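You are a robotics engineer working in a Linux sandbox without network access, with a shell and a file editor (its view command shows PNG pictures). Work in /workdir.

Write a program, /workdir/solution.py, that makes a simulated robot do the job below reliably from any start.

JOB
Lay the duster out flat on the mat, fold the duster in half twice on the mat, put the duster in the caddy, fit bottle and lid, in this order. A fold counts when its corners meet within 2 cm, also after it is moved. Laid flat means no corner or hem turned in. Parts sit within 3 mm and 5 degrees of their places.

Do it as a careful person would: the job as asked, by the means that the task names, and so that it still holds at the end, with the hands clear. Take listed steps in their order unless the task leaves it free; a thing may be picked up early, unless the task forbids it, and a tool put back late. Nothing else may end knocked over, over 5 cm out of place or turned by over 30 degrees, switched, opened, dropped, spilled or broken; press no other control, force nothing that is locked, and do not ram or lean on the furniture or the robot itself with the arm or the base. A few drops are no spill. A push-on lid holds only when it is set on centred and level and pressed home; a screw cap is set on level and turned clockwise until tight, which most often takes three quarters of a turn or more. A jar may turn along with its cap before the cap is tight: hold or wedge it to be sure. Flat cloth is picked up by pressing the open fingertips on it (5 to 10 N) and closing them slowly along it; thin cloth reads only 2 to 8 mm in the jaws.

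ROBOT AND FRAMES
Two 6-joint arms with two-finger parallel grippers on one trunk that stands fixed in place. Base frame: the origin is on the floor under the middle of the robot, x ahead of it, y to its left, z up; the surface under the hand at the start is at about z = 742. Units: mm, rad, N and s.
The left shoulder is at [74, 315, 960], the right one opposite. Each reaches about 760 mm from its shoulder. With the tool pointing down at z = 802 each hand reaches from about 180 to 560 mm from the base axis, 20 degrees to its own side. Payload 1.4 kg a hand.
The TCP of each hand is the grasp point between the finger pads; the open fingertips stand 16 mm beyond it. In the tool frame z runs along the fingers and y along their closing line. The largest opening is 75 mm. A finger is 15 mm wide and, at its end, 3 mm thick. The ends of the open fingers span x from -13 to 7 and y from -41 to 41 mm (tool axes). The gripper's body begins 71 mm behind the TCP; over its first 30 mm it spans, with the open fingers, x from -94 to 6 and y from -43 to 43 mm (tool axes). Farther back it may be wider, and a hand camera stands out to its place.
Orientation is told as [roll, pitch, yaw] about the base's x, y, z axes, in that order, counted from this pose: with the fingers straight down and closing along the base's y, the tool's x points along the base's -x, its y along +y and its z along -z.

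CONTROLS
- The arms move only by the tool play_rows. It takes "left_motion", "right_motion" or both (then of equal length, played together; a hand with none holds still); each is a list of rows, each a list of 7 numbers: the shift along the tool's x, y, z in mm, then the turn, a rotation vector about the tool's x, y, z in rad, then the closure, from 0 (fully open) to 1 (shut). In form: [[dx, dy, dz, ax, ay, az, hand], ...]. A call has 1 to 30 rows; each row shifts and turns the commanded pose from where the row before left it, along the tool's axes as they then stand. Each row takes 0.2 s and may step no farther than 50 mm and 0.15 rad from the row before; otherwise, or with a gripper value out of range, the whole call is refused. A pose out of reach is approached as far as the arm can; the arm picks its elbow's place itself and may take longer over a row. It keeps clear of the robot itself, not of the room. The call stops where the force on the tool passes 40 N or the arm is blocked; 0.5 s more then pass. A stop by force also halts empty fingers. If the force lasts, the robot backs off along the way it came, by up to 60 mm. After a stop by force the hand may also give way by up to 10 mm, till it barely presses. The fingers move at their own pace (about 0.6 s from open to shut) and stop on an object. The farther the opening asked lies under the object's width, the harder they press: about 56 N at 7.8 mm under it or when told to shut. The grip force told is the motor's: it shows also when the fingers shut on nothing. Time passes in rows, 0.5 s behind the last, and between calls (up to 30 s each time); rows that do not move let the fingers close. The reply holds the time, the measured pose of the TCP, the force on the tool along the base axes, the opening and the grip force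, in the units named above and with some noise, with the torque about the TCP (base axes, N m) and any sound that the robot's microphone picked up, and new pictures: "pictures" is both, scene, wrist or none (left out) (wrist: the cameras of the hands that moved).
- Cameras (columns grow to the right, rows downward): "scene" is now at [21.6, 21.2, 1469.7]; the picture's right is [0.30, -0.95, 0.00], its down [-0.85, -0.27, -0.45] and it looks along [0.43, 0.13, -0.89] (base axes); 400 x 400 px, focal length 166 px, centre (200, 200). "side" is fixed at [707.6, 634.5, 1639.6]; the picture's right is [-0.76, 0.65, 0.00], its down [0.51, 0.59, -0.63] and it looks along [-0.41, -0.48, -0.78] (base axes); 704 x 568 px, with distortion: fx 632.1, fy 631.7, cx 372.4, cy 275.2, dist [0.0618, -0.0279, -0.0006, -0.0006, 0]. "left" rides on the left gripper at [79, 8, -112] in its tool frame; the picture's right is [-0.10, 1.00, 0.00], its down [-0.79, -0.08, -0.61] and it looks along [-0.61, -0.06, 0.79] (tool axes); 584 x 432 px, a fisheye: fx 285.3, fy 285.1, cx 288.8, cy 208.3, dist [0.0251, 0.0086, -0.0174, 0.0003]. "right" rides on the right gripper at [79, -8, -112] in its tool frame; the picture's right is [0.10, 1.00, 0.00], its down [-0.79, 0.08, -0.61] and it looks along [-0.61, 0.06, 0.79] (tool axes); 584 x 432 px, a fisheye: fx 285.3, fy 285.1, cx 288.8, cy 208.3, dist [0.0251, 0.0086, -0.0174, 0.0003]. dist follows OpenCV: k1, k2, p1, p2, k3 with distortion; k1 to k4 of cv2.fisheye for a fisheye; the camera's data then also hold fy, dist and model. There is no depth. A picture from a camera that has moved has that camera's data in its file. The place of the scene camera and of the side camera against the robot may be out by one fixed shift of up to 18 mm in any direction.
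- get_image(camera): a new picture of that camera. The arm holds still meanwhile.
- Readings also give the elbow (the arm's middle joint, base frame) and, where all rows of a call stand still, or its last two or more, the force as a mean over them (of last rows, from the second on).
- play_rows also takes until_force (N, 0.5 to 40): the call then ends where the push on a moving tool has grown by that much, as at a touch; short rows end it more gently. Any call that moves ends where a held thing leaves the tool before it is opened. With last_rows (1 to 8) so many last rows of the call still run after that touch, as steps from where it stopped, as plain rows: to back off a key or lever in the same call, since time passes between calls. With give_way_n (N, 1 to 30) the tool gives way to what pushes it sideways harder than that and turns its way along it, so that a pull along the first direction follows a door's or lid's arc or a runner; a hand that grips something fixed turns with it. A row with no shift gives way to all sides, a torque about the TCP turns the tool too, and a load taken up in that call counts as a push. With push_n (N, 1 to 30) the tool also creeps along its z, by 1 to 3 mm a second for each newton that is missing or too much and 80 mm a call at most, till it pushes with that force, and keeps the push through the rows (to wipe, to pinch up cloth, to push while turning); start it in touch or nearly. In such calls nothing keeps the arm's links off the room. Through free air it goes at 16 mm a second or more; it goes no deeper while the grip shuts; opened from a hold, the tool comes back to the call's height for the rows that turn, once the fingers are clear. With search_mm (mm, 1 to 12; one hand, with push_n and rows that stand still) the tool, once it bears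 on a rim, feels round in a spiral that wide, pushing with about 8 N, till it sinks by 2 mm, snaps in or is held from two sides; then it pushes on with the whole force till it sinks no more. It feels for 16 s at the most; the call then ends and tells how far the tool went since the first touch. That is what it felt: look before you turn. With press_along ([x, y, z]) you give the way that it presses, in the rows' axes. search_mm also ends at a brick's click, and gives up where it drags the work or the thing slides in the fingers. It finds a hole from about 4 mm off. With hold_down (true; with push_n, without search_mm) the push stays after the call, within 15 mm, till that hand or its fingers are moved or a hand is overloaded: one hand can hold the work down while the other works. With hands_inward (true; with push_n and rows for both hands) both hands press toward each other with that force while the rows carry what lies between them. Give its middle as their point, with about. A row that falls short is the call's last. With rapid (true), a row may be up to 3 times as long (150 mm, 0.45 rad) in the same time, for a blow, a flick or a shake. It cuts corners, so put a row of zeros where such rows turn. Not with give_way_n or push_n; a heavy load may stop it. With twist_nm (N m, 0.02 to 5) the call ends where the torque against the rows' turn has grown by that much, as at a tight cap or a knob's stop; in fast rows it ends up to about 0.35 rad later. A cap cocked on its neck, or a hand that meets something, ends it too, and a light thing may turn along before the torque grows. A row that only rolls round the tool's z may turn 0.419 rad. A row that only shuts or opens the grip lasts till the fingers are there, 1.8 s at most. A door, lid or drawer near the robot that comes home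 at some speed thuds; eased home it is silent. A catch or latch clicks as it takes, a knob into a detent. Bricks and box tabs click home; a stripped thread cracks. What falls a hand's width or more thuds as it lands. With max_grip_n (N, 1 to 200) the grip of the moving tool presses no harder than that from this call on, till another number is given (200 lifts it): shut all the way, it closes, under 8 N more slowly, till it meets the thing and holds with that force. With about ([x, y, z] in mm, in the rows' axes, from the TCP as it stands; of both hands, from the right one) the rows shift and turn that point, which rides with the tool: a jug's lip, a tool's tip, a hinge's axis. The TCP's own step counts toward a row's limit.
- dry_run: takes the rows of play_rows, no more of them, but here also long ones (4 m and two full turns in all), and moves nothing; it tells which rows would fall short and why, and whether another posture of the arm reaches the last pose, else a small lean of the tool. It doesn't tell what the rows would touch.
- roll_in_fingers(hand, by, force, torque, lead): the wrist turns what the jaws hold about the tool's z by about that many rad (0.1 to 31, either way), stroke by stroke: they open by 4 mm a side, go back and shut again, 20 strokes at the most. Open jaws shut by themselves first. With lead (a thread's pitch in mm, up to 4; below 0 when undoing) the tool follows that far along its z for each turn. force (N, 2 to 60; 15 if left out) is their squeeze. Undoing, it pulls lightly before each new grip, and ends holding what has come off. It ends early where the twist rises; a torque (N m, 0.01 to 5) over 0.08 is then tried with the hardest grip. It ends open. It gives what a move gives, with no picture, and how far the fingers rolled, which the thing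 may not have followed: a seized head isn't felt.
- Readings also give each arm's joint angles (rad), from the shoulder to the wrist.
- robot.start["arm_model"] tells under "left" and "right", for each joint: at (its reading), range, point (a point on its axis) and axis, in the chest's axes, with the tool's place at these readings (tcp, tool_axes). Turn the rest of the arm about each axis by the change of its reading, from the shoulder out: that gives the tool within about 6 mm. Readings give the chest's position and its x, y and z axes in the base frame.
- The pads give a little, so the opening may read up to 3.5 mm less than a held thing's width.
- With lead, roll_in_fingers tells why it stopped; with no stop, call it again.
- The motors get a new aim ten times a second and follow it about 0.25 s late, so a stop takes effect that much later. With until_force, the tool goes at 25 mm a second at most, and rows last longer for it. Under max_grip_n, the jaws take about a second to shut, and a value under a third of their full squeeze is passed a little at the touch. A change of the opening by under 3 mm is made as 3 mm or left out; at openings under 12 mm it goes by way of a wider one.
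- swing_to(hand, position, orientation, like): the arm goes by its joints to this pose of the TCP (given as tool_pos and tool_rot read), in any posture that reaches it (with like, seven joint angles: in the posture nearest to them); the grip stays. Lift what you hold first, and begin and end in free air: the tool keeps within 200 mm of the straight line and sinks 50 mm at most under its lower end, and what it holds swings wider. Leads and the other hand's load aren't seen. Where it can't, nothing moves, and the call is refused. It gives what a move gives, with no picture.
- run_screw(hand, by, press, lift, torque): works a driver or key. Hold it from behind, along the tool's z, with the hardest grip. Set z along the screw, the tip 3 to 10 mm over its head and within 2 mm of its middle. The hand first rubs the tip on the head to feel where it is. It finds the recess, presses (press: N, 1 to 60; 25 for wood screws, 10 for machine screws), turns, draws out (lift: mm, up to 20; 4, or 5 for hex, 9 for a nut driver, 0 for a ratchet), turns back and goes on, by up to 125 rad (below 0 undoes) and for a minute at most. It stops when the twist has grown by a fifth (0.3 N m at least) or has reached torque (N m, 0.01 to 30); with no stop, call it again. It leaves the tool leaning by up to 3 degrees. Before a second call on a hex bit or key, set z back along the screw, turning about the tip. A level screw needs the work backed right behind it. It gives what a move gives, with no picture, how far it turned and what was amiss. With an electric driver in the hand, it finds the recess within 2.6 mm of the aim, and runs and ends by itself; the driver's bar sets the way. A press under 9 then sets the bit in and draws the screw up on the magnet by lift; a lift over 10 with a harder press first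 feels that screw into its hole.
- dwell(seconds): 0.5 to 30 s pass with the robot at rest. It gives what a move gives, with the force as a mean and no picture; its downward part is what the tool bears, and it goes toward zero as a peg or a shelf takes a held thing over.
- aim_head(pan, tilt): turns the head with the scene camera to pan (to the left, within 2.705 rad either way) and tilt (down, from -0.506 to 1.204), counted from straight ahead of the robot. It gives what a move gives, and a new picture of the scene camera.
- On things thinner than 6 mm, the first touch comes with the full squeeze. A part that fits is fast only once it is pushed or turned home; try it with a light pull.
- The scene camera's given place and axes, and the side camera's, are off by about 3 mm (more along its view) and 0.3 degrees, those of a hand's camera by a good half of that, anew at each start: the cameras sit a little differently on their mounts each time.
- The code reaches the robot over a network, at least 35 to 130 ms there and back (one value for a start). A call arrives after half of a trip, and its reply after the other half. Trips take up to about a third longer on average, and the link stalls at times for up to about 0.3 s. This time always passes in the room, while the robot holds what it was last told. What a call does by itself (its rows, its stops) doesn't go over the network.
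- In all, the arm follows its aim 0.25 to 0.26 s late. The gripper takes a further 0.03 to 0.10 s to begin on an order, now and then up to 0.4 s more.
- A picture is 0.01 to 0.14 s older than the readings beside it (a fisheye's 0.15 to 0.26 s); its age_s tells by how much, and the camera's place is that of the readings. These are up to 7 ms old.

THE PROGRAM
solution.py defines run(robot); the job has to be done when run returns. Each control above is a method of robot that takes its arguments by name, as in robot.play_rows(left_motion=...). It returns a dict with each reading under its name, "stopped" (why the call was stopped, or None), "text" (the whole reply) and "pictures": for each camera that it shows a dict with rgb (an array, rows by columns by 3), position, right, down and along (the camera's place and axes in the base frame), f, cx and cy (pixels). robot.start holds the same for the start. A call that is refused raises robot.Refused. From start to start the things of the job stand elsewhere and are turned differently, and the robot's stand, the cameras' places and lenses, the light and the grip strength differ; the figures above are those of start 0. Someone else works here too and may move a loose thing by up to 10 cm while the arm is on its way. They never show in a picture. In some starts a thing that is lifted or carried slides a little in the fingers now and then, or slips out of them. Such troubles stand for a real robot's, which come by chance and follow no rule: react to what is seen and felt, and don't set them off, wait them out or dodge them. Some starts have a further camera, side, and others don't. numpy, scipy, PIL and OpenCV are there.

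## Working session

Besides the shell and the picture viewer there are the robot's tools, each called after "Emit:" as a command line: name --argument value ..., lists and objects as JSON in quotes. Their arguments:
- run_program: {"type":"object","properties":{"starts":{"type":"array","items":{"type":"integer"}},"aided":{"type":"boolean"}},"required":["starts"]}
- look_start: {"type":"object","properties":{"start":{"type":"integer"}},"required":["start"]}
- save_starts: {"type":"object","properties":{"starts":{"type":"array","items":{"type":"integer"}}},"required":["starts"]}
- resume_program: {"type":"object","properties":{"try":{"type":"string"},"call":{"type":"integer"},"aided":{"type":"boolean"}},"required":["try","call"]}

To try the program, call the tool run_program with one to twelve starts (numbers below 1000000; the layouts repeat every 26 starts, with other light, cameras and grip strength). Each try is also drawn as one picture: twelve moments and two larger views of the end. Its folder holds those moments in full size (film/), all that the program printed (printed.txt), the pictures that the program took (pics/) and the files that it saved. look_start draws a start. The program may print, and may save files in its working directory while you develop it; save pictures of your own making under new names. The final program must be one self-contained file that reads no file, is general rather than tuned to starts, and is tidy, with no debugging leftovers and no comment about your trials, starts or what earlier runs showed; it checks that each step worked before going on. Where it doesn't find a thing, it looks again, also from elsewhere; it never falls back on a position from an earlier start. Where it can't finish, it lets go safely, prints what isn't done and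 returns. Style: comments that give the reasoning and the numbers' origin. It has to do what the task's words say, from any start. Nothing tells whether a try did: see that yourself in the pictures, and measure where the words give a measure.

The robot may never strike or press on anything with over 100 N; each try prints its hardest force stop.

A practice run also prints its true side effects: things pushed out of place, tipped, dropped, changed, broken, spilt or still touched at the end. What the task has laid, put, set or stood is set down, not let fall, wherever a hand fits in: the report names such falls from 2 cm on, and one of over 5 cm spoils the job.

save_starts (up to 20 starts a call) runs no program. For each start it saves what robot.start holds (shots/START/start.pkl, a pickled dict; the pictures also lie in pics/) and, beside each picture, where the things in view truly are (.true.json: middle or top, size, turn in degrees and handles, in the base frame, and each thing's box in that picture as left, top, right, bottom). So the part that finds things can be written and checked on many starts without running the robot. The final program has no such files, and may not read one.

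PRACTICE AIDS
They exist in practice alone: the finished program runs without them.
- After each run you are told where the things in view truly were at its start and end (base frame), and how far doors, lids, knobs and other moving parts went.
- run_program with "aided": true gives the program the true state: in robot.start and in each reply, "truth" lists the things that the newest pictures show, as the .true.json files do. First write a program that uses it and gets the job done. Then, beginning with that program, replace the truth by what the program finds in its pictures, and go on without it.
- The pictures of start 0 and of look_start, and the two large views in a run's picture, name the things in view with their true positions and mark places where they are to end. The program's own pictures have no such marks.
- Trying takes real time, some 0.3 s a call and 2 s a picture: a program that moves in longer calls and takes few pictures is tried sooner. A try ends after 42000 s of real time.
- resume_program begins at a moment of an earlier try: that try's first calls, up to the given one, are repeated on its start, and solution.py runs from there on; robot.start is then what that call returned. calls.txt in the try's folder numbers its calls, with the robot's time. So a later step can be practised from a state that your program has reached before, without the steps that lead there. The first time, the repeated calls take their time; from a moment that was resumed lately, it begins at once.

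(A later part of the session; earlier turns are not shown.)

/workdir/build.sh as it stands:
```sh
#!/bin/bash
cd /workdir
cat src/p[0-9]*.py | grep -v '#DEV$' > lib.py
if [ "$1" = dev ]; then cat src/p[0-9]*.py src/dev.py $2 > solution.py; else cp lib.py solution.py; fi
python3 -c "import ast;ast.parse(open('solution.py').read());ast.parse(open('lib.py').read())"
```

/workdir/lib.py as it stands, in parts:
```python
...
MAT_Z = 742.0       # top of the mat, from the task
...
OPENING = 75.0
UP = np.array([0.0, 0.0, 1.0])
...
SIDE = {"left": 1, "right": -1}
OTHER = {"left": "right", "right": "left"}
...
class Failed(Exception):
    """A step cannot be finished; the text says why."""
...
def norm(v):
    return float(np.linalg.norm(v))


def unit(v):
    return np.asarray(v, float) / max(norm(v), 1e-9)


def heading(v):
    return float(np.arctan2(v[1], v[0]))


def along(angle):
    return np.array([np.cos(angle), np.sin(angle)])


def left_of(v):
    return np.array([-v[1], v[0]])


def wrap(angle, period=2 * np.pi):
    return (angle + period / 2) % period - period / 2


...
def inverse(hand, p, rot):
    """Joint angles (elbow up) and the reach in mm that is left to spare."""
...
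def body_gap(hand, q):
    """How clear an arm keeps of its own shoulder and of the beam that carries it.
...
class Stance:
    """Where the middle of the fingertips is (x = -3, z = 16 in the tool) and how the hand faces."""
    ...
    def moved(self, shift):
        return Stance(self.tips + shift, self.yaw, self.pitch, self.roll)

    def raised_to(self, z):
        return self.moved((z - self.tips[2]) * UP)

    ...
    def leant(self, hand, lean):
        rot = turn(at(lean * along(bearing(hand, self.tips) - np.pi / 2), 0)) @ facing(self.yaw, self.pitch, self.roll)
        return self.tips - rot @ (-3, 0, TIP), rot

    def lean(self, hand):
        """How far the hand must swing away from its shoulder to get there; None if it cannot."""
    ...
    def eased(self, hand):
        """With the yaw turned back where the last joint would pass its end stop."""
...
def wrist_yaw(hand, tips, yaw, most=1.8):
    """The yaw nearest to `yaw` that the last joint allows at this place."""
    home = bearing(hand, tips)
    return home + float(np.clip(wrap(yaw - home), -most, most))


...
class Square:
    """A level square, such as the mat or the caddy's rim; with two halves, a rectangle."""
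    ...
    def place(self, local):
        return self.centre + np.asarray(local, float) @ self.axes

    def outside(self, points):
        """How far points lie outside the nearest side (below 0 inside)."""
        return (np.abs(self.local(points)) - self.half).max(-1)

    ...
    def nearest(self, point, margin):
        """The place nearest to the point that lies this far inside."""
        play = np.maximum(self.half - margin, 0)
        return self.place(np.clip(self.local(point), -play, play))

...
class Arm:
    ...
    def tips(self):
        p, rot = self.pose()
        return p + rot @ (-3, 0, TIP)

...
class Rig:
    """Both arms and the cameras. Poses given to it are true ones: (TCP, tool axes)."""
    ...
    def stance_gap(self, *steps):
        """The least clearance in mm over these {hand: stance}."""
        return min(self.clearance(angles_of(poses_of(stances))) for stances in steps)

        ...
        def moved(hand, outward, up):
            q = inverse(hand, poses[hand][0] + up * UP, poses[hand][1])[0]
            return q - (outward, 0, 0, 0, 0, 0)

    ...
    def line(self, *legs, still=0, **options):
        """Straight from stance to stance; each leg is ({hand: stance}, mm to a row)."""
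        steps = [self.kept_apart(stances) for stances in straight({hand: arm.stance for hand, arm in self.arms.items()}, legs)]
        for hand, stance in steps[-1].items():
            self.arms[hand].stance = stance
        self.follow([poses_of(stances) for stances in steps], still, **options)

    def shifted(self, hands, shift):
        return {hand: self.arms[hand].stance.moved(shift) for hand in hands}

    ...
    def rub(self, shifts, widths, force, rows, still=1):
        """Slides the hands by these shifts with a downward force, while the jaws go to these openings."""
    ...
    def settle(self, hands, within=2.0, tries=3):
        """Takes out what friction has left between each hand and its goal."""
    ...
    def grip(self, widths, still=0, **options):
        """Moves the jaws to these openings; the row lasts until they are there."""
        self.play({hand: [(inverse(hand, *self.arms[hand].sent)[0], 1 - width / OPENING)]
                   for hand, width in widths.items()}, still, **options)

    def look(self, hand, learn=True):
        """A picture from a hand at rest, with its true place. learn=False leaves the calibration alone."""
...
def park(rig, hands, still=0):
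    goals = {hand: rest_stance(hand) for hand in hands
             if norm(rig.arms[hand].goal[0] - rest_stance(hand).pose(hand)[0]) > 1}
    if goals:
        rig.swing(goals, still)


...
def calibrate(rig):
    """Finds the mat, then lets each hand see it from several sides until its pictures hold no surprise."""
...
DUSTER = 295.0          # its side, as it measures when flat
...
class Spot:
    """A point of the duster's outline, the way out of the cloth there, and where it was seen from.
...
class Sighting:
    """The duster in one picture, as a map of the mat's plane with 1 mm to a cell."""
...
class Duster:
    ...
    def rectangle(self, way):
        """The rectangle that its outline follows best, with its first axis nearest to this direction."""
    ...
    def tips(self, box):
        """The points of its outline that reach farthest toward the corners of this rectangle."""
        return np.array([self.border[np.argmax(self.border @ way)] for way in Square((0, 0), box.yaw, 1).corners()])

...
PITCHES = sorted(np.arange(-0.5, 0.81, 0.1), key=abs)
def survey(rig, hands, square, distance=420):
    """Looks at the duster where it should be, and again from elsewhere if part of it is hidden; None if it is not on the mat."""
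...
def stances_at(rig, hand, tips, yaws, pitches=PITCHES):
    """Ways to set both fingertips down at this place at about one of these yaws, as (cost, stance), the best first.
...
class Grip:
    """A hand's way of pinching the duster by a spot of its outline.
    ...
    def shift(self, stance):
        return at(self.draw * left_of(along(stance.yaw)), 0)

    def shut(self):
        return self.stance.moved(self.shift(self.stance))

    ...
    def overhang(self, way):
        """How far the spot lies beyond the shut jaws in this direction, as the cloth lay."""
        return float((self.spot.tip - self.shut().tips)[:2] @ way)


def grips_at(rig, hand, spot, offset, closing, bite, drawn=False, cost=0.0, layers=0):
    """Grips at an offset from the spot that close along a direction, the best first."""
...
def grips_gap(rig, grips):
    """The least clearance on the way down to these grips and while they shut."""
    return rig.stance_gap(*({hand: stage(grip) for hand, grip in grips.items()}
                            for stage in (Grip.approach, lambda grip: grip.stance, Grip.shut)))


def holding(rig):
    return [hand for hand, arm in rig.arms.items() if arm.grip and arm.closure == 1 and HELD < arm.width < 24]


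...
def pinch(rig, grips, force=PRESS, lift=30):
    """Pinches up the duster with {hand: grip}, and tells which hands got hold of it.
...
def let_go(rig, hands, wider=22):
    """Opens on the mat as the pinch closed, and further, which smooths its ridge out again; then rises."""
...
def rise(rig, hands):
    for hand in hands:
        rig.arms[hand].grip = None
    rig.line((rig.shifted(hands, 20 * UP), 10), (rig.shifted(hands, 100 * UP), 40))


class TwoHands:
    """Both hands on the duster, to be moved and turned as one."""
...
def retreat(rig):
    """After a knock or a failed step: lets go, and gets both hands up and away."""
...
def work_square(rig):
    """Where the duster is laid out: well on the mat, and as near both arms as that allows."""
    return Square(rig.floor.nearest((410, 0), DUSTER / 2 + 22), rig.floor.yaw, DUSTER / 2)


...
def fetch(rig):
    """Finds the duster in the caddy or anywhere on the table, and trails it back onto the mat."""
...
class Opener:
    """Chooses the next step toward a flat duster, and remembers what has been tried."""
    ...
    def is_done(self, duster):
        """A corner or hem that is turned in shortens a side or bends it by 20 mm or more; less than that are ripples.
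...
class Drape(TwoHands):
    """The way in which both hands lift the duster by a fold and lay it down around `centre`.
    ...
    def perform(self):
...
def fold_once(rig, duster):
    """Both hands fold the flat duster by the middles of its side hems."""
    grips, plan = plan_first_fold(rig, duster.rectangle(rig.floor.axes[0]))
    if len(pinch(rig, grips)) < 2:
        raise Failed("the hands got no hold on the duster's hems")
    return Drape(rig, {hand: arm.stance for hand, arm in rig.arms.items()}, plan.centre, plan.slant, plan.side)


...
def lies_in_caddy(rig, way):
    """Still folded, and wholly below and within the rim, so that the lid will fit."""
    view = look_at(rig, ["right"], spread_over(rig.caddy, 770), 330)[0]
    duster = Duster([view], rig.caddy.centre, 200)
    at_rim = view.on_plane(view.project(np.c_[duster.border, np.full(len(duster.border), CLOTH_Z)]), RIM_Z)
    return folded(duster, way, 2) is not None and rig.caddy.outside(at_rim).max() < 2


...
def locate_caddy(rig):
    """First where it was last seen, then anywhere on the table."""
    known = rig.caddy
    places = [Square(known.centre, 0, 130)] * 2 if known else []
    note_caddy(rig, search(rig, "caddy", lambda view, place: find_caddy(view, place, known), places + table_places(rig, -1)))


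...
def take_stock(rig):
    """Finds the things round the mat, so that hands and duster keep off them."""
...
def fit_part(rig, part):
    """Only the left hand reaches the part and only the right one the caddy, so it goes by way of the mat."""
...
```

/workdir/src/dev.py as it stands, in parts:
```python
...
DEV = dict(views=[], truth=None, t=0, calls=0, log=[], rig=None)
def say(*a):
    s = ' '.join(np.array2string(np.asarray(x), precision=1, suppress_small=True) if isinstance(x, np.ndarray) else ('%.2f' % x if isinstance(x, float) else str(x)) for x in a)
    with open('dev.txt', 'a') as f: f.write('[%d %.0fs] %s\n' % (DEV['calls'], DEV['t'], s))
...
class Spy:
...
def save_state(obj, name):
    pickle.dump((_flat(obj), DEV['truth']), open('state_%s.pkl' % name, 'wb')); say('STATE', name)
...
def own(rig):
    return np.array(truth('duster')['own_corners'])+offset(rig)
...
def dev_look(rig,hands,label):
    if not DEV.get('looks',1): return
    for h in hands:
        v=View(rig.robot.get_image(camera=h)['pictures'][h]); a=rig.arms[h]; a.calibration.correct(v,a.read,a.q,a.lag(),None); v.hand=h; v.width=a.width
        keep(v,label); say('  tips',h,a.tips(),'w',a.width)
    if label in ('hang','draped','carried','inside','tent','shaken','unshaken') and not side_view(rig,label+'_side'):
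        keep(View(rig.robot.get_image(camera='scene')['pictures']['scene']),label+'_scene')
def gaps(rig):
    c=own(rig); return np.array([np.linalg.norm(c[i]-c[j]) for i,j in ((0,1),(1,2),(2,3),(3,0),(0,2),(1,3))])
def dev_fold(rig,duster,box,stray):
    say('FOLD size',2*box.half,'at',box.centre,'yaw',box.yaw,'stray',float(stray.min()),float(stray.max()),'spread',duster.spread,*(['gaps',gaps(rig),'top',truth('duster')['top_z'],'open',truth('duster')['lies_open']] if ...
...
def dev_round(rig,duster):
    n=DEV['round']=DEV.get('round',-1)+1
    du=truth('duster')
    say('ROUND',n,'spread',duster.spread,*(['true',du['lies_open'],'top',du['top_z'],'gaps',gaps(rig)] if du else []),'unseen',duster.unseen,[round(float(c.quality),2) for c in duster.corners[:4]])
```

```bash
cd /workdir && cat > e10.py <<'E'
def stack_grips(rig, hand, spot, out, inward, V, pitches=PITCHES, facing=False):
    kind, depth, inset = V['kind'], V['depth'], V['inset']
    diag = unit(out - inward)
    if kind == 'S':
        offset, closing, bite, draw, face = -depth*diag, left_of(diag), min(2*depth+18, 75), 0, -diag
    elif kind == 'T':
        offset, closing, bite, draw, face = inset*inward - 26*out, -out, 44, 1, inward
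    else:
        if kind == 'L': out, inward = -inward, -out
        if kind == 'D': out, inset = diag, 0
        clear = 4 if kind == 'D' else 8
        bite = min(depth+clear, 75); offset, closing, draw, face = inset*inward + (clear-bite/2)*out, -out, 1, inward
    yaws = [heading(face)] if facing else heading(closing) + np.array([-.5, .5])*np.pi
    gs = []
    for more, st in stances_at(rig, hand, at(spot.tip[:2]+offset, MAT_Z), yaws, pitches):
        if abs(along(st.yaw) @ closing) > .25: continue
        g = Grip(spot if isinstance(spot, Corner) else None, st, bite, draw*bite/2*closing, more, V['step']/2 if kind not in 'ST' else 0)
        if not V['keep']: g.step = 0
        g.full = draw*bite/2*closing
        if not V['drawn']: g.draw *= 0
        g.tip = spot.tip; gs.append(g)
    return gs
def variant(rng, layers, kinds='EEEEEESSSLD'):
    kind = rng.choice(list(kinds))
    return dict(kind=str(kind), depth=int(rng.choice([18, 24, 28] if kind == 'S' else [36, 48, 48, 62])), inset=int(rng.choice([10, 20])),
                step=float(rng.choice([0, 1.2, 2.4])*layers), keep=int(rng.random() < .5), drawn=int(rng.random() < .8), force=float(rng.choice([3, 7])), press=int(rng.random() < .35))
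def snap(rig, hand, label):
    dev_look(rig, [hand], label); return own(rig)
def release(rig, hands, press=0):
    if press: return let_go(rig, hands, 12)
    arms = {h: rig.arms[h] for h in hands}; w = {h: min(a.grip.bite+12, OPENING) for h, a in arms.items()}
    rig.rub({h: -a.grip.shift(a.stance)*w[h]/a.grip.bite for h, a in arms.items()}, w, 0, 7); rise(rig, hands)
def union_tip(c, out, inward):
    return (c[:, :2] @ out).max()*out + (c[:, :2] @ inward).min()*inward
def trial(rig, hand, ids, out, inward, V, keep_hold=False):
    c0 = own(rig)[ids]; spot = Spot(union_tip(c0, out, inward), unit(out-inward))
    gs = [g for g in stack_grips(rig, hand, spot, out, inward, V, V['pitches'], V['pitches'][0] > .3) if grips_gap(rig, {hand: g}) > 0]
    if not gs: say('no stance', V); return None
    g = gs[0] if 'twist' not in V else min(gs, key=lambda g: g.cost + 2*max(abs(wrap(g.stance.yaw+V['twist'])-.1)-1.6, 0))
    got = pinch(rig, {hand: g}, V['force'], lift=45); w = rig.arms[hand].width
    c1 = snap(rig, hand, 'held'); loc = lambda c: np.c_[(c[:, :2]-spot.tip[:2]) @ out, (c[:, :2]-spot.tip[:2]) @ inward, c[:, 2]-MAT_Z]
    ok = bool(got) and (c1[ids, 2] > MAT_Z+28).all()
    txt = ['TRIAL', len(ids), json.dumps({k: v for k, v in V.items() if k != 'pitches'}), 'pitch %.1f' % g.stance.pitch, 'ids', list(map(int, ids)), 'OK' if ok else 'BAD', 'w', w, 'before', loc(c0).round().astype(int).tolist(), 'held', loc(c1[ids]).round().astype(int).tolist()]
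    if ok and keep_hold: say(*txt); return True
    if got:
        rig.line(({hand: Stance(g.shut().tips+(3+len(ids)/2)*UP*(not V['press']), g.stance.yaw, g.stance.pitch)}, 10), still=1); release(rig, [hand], V['press'])
    else: rise(rig, [hand])
    say(*txt, 'after', loc(snap(rig, hand, 'after')[ids]).round().astype(int).tolist())
    return bool(ok) and not keep_hold
def look_fold(rig, centre, way, half):
    d = survey(rig, SIDE, Square(centre, 0, half), 360); box = d.rectangle(way); dev_fold(rig, d, box, box.outside(d.border)); return d, box
def end_ids(rig, strip, end):
    return np.argsort(-end*(own(rig)[:, :2] @ strip.axes[1]))[:2]
def strip_trials(rig, strip, rng, n):
    hand = 'right' if strip.axes[0][1] > 0 else 'left'; park(rig, [OTHER[hand]]); res = []
    for k in range(n):
        ends = [(norm(np.diff(own(rig)[end_ids(rig, strip, e)], axis=0)), e) for e in (1, -1)]
        good = [e for gap_, e in ends if gap_ < 16]
        if not good: break
        e = good[(k//2) % len(good)]
        V = variant(rng, 2); V['pitches'] = [.5] if V['kind'] in 'ES' and rng.random() < .55 else PITCHES
        r = trial(rig, hand, end_ids(rig, strip, e), e*strip.axes[1], strip.axes[0], V)
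        if r is None: V['pitches'] = PITCHES; r = trial(rig, hand, end_ids(rig, strip, e), e*strip.axes[1], strip.axes[0], V)
        res.append((V, r))
    return res
def corner_near(duster, place, out):
    near = [c for c in duster.corners if norm(c.tip[:2]-place) < 22 and c.out @ out > .7]
    return min(near, key=lambda c: norm(c.tip[:2]-place)) if near else Spot(place, out)
class Doubling:
    def __init__(s, rig, grips, way, end, length):
        s.rig, s.way, s.end, s.length = rig, way, end, length
        s.base = {h: Stance(g.shut().tips, g.stance.yaw, g.stance.pitch) for h, g in grips.items()}
        s.hem = np.mean([g.tip[:2] for g in grips.values()], axis=0); s.depth = DUSTER-length
    def at(s, place, height):
        return {h: st.moved(at(place+s.depth*s.way-s.hem, 0)).raised_to(MAT_Z+height).eased(h) for h, st in s.base.items()}
    def out(s):
        first, L = s.hem-s.depth*s.way, s.length
        return [(s.at(first-15*s.way, 110), 20), (s.at((first+s.end+60*s.way)/2-10*s.way, 215), 26), (s.at(s.end+65*s.way, L+22), 26), (s.at(s.end-20*s.way, L-35), 22),
                (s.at(s.end-205*s.way, L-148), 22), (s.at(s.end-165*s.way, L-160), 14)]
    def back(s, end):
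        R = s.length-DUSTER/2
        return [(s.at(end+(-DUSTER/2+a*R)*s.way, b*R+6), st) for a, b, st in ((.35, .74, 16), (.71, .5, 14), (.92, .2, 10), (1, 0, 6))]
    def cost(s):
        cost = 0
        for st, _ in s.out()[2:5]+s.back(s.end)[-1:]:
            leans = [x.lean(h) for h, x in st.items()]
            if None in leans or min(body_gap(h, inverse(h, *x.leant(h, l))[0]) for (h, x), l in zip(st.items(), leans)) < 0: return np.inf
            cost += sum(leans)*(1 if st['left'].tips[2] < 800 else .3)+max(-s.rig.stance_gap(st), 0)/10+sum(abs(wrap(x.yaw-s.base[h].yaw)) for h, x in st.items())
        return cost
def plan_doubling(rig, duster, strip, V, Vc):
    closed = 'left' if strip.axes[0][1] > 0 else 'right'; op = OTHER[closed]; best = np.inf, None, None
    for e in (1, -1):
        out = e*strip.axes[1]
        spots = {h: (corner_near(duster, strip.place((sd*strip.half[0], e*strip.half[1])), unit(out+sd*strip.axes[0])), -sd*strip.axes[0]) for h, sd in ((closed, 1), (op, -1))}
        for po, pc in sorted(product((.2, .35, .5, .65), (.35, .5, .65, .8)), key=lambda p: 1.4*p[0]+p[1]):
            gs = {h: stack_grips(rig, h, spots[h][0], out, spots[h][1], v, [p], True)[:1] for h, v, p in ((op, V, po), (closed, Vc, pc))}
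            if not all(gs.values()): continue
            gs = {h: g[0] for h, g in gs.items()}
            if grips_gap(rig, gs) < 4: continue
            length = DUSTER-np.mean([g.overhang(out) if g.spot else (g.tip-g.shut().tips)[:2] @ out for g in gs.values()])
            for wish in product((350, 390, 430), (-40, 10, 60)):
                ext = 74*np.abs(left_of(out))+100*np.abs(out)
                d = Doubling(rig, gs, out, rig.floor.nearest(wish, ext+14)+74*out, length)
                best = min(best, (sum(g.cost for g in gs.values())+d.cost()+.001*norm(d.end-74*out-(400, -20)), gs, d), key=lambda b: b[0])
            break
    if best[1] is None: raise Failed('no plan for doubling')
    say('DOUBLING cost', float(best[0]), 'way', best[2].way*100, 'end', best[2].end, 'length', float(best[2].length), 'pitches', [g.stance.pitch for g in best[1].values()], 'open', op)
    return best[1], best[2], op
def double(rig, duster, strip, V, Vc, first):
    grips, d, op = plan_doubling(rig, duster, strip, V, Vc); e = np.sign(d.way @ strip.axes[1]); ids = end_ids(rig, strip, e); far = end_ids(rig, strip, -e); c0 = own(rig)
    if first:
        got = pinch(rig, {OTHER[op]: grips[OTHER[op]]}, V['force'], lift=first)
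        got += pinch(rig, {op: grips[op]}, V['force'], lift=40)
    else: got = pinch(rig, grips, V['force'], lift=40)
    c1 = snap(rig, op, 'held'); ok = len(got) == 2 and (c1[ids, 2] > MAT_Z+24).all()
    say('PAIR', json.dumps(V), Vc['kind'], 'first', first, 'ids', ids.tolist(), 'OK' if ok else 'BAD', 'w', [rig.arms[h].width for h in (op, OTHER[op])], 'gap0', norm(np.diff(c0[ids], axis=0)), 'held', (c1[ids]-at(grips[op].tip, MAT_Z)).round().tolist())
    if not ok:
        if got: rig.line(({h: d.base[h].moved(4*UP) for h in got}, 10), still=1); release(rig, got, 0)
        rise(rig, SIDE); return None
    legs = d.out(); rig.line(*legs[:3], still=1); dev_look(rig, [], 'draped')
    if len(holding(rig)) < 2: raise Failed('slipped')
    rig.line(*legs[3:], still=3)
    views = [rig.look(h) for h in SIDE]; dev_look(rig, [], 'tent')
    side = grips[op].tip[:2]-d.hem; want = d.end+side; true = own(rig)[far, :2].mean(0); seen = []
    for v in views:
        cs = [c for c in Sighting(v, want, 110).corners if c.out @ unit(d.way+unit(side)) > .75 and norm(c.tip[:2]-want) < 60]
        seen += [c.tip[:2] for c in sorted(cs, key=lambda c: norm(c.tip[:2]-want))[:1]]
    say('TAIL true-want', np.array([(true-want) @ d.way, (true-want) @ unit(side)]), 'pair', (own(rig)[far]-at(true, MAT_Z)).round().tolist(), 'seen-true', [(x-true).round().tolist() for x in seen])
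    rig.line(*d.back(true-side), still=1); rig.settle(SIDE, tries=2); dev_look(rig, [op], 'laid')
    release(rig, SIDE, 0)
    c = snap(rig, op, 'after'); say('DOUBLED', np.c_[(c[:, :2]-true) @ d.way, (c[:, :2]-true) @ unit(side), c[:, 2]-MAT_Z][[*ids, *far]].round().tolist(), 'max', gaps(rig).max())
    return true-side-74*d.way, d.way
def redrape(rig, duster, strip):
    grips = {}
    for h, e in zip(SIDE, (1, -1) if strip.axes[1][1] > 0 else (-1, 1)):
        grips[h] = grips_at(rig, h, Spot(strip.place((strip.half[0], e*strip.half[1])), e*strip.axes[1], raised=True), -15*e*strip.axes[1]-17*strip.axes[0], strip.axes[0], 44)[0]
    if len(pinch(rig, grips)) < 2: raise Failed('no hold for redrape')
    st = {h: a.stance for h, a in rig.arms.items()}; slant = TwoHands(st).line-np.pi/2
    d = Drape(rig, st, rig.floor.nearest(strip.centre, 172), slant, np.sign(along(slant) @ strip.axes[0])); d.perform(); return d
def carry(rig, way, lead, twist):
    hand, caddy = 'right', rig.caddy; st = rig.arms[hand].stance; g = rig.arms[hand].grip
    end = caddy.centre+(104-(g.tip-g.shut().tips)[:2] @ lead)*way+np.zeros(2)
    run = unit(way+.25*min([*caddy.axes, *-caddy.axes], key=lambda a: a[1]))
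    def over(back, z):
        p = end-back*run; return {hand: Stance(at(p, z), wrist_yaw(hand, p, st.yaw+twist))}
    rig.line((over(290, 800), 16), (over(215, 828), 16), still=1); dev_look(rig, [], 'carried')
    if hand not in holding(rig): raise Failed('slipped')
    rig.line((over(90, 828), 16), still=1); dev_look(rig, [], 'carried')
    rig.line((over(35, 800), 14), (over(0, 754), 10), still=1); dev_look(rig, [hand], 'inside')
    rig.rub({hand: -g.shift(rig.arms[hand].stance)*.7}, {hand: .7*g.bite}, 0, 5); rig.arms[hand].grip = None
    rig.line((rig.shifted([hand], 25*UP), 8), (rig.shifted([hand], 120*UP), 20))
def run(robot):
    global json; import json
    robot = Spy(robot); rig = Rig(robot); DEV['limit'] = 760; i = DEV['var'] % 12; rng = np.random.default_rng(DEV['var']); DEV['excess'] = DEV['stray'] = 20
    try:
        calibrate(rig); DEV['rig'] = rig; take_stock(rig); opener = Opener(rig); work = work_square(rig); stage = 'open'; tested = i % 2; res = []; tries = 0
        for _ in range(80):
            try:
                if stage == 'open':
                    duster = survey(rig, SIDE, Square(work.centre, work.yaw, work.half+30))
                    if duster is None or rig.mat.outside(duster.centre) > 0: fetch(rig); continue
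                    dev_round(rig, duster)
                    if opener.is_done(duster) or (DEV['t'] > 330 and duster.spread > .955):
                        drape = fold_once(rig, duster); drape.perform(); stage = 'strip'; centre, way = drape.centre, drape.way; opener = Opener(rig)
                    else: opener.step(duster)
                elif stage == 'strip':
                    duster, strip = look_fold(rig, centre, way, 175); centre, way = strip.centre, strip.axes[0]; save_state(rig, '1_%d' % DEV['calls'])
                    eg = [norm(np.diff(own(rig)[end_ids(rig, strip, e)], axis=0)) for e in (1, -1)]
                    if not .42 < duster.spread < .58 or max(eg) > 60: stage = 'open'
                    elif max(eg) > 17 and tries >= 0: tries = -1; drape = redrape(rig, duster, strip); centre, way = drape.centre, drape.way
                    elif not tested or (tries >= 4 and tries % 3 == 1): tested = 1; tries = max(tries, 0)+(tries > 0); res += strip_trials(rig, strip, rng, 8)
                    else:
                        good = [V for V, r in res if r and V['kind'] in 'ES']
                        V = dict(good[rng.integers(len(good))]) if good and tries < 2 else variant(rng, 2, 'EEES') if tries > 0 else dict(kind='ES'[i == 5 or i == 11], depth=[48, 24][i == 5 or i == 11], inset=12, step=2.4, keep=0, drawn=1, force=6.)
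                        V.pop('pitches', 0); V['drawn'] = 1; tries = max(tries, 0)+1
                        Vc = dict(V, kind='T', inset=12) if V['kind'] == 'S' or (i//2+tries) % 2 else dict(V, inset=14)
                        r = double(rig, duster, strip, V, Vc, first=25*(rng.random() < .25))
                        if r: centre, way = r; stage = 'packet'
                elif stage == 'packet':
                    duster, box = look_fold(rig, centre, way, 110); centre = box.centre; save_state(rig, '2_%d' % DEV['calls'])
                    if gaps(rig).max() > 50: stage = 'open'; continue
                    park(rig, ['left']); locate_caddy(rig); c = own(rig)[:, :2].mean(0)
                    ax = [a*np.sign(a @ (c-box.centre)) for a in box.axes]; lead = unit(ax[0]+ax[1])
                    ways = [unit(sx*rig.caddy.axes[0]+sy*rig.caddy.axes[1]) for sx in (1, -1) for sy in (1, -1)]; ways = [w for w in ways if w[1] < 0]
                    def wcost(w):
                        x = rig.caddy.centre[0]-200*w[0]*.8
                        return abs(wrap(heading(w)-heading(lead)))+max(x-520, 290-x, 0)/40
                    cway = min(ways, key=wcost); twist = wrap(heading(cway)-heading(lead))
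                    for k in range(5):
                        V = variant(rng, 4, 'EESSLD'); V['pitches'] = PITCHES; V['twist'] = round(twist, 2)
                        if trial(rig, 'right', np.arange(4), ax[0], -ax[1], V, keep_hold=True):
                            carry(rig, cway, lead, twist); lies_in_caddy(rig, box.axes[0]); say('DONE duster', gaps(rig).max()); stage = 'parts'; break
                        if gaps(rig).max() > 45: break
                else:
                    for part in (Bottle, Lid): fit_part(rig, part); say('DONE', part.name)
                    break
            except Failed as e:
                say('FAILED', e); retreat(rig)
                if stage == 'parts': break
                if stage == 'strip': tries += 1
            except (IndexError, AttributeError, TypeError, ValueError):
                import traceback; say('CRASH', traceback.format_exc()); retreat(rig); stage = 'open'
    except TimeUp: say('TIME UP')
E
./build.sh dev e10.py; sed -n 60,120p mock.py
```

```text
        if sum(s.held.values())==1 and s.k==0 and s.t>0:
            h=[h for h in SIDE if s.held[h]][0]; p=s.pose[h][0][:2]; d=unit(s.mat.centre+(0,0)-p); e=np.array([-d[1],d[0]])
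            if abs(s.mat.local(p)[1])>170: s.poly=np.array([p,p+d*260+e*75,p+d*390,p+d*290-e*50])
        return s.reply()
    def render(s,pic,hand=None):
        pic=dict(pic); v=View(pic); H,W=v.rgb.shape[:2]; uv=np.stack(np.meshgrid(np.arange(W),np.arange(H)),-1)
        P=v.on_plane(uv.reshape(-1,2),742); im=np.full((H*W,3),(150,155,160),np.float32)
        o=s.mat.outside(P); a=np.clip(.5-o/1.5,0,1)[:,None]; im=im*(1-a)+a*np.array((50,90,150))
        m=np.zeros((2400,2400),np.uint8); cv2.fillPoly(m,[np.round((s.poly+(0,600))*2).astype(np.int32)[:,::-1].copy()],1)
        P=v.on_plane(uv.reshape(-1,2),744); I=np.clip(np.round((P[:,:2]+(0,600))*2),0,2399).astype(int); im[m[I[:,0],I[:,1]]>0]=(200,180,40)
        im=im.reshape(H,W,3)
        if hand: im[behind_gripper(uv,s.w[hand])]=40
        pic['rgb']=im.astype(np.uint8); return pic
    def get_image(s,camera):
        if camera=='side': raise Refused()
        if camera=='scene': return s.reply(pictures={'scene':s.render(s.scene)})
        pic=dict(s.start['pictures'][camera]); off,M=hand_camera(camera); p,R=s.pose[camera]; A=R@M
        pic.update(position=p+R@off,right=A[:,0],down=A[:,1],along=A[:,2])
        return s.reply(pictures={camera:s.render(pic,camera)})
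    def swing_to(s,hand,position,orientation,like=None):
        s.pose[hand]=np.array(position),Rotation.from_euler('xyz',orientation).as_matrix()@FINGERS_DOWN; s.t+=1; return s.reply()
    def dwell(s,seconds): s.t+=seconds; return s.reply()
    def aim_head(s,pan,tilt):
        A=turn(pan*UP)@turn([0,tilt,0])@np.array([[0,0,1],[-1,0,0],[0,-1,0]]); s.scene=dict(s.scene,right=A[:,0],down=A[:,1],along=A[:,2]); s.t+=1
        return s.get_image('scene')
if __name__=='__main__':
    n=int(sys.argv[1]); d=f'/tmp/mock_start{n}'; os.system(f'rm -rf {d}; mkdir {d}'); m=Mock(n); os.chdir(d)
    G={'__name__':'sol'}; exec(compile(open('/workdir/solution.py').read(),'/workdir/solution.py','exec'),G)
    def fake(n,hz):
        def f(view,*a,**k):
            t=m.T[n]; return at(t['centre'],741 if t['centre'][2]<800 else t['centre'][2]-hz), turn(np.radians(t['yaw'])*UP)
        return f
    for P,n,hz in ((G['Lid'],'caddy lid',20),(G['Bottle'],'polish bottle',52)):
        P.find=P.find_near=staticmethod(fake(n,hz)); P.is_home=staticmethod(lambda *a:True); P.caddy_under=staticmethod(lambda v,p,c:c)
    G['find_caddy']=lambda *a:G['Square'](m.T['caddyT']['top'],np.radians(m.T['caddyT']['yaw']+90),96.3)
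    G["DEV"]["mock"]=1; G["run"](m); print(sys.argv[1],'ended',m.t)
```

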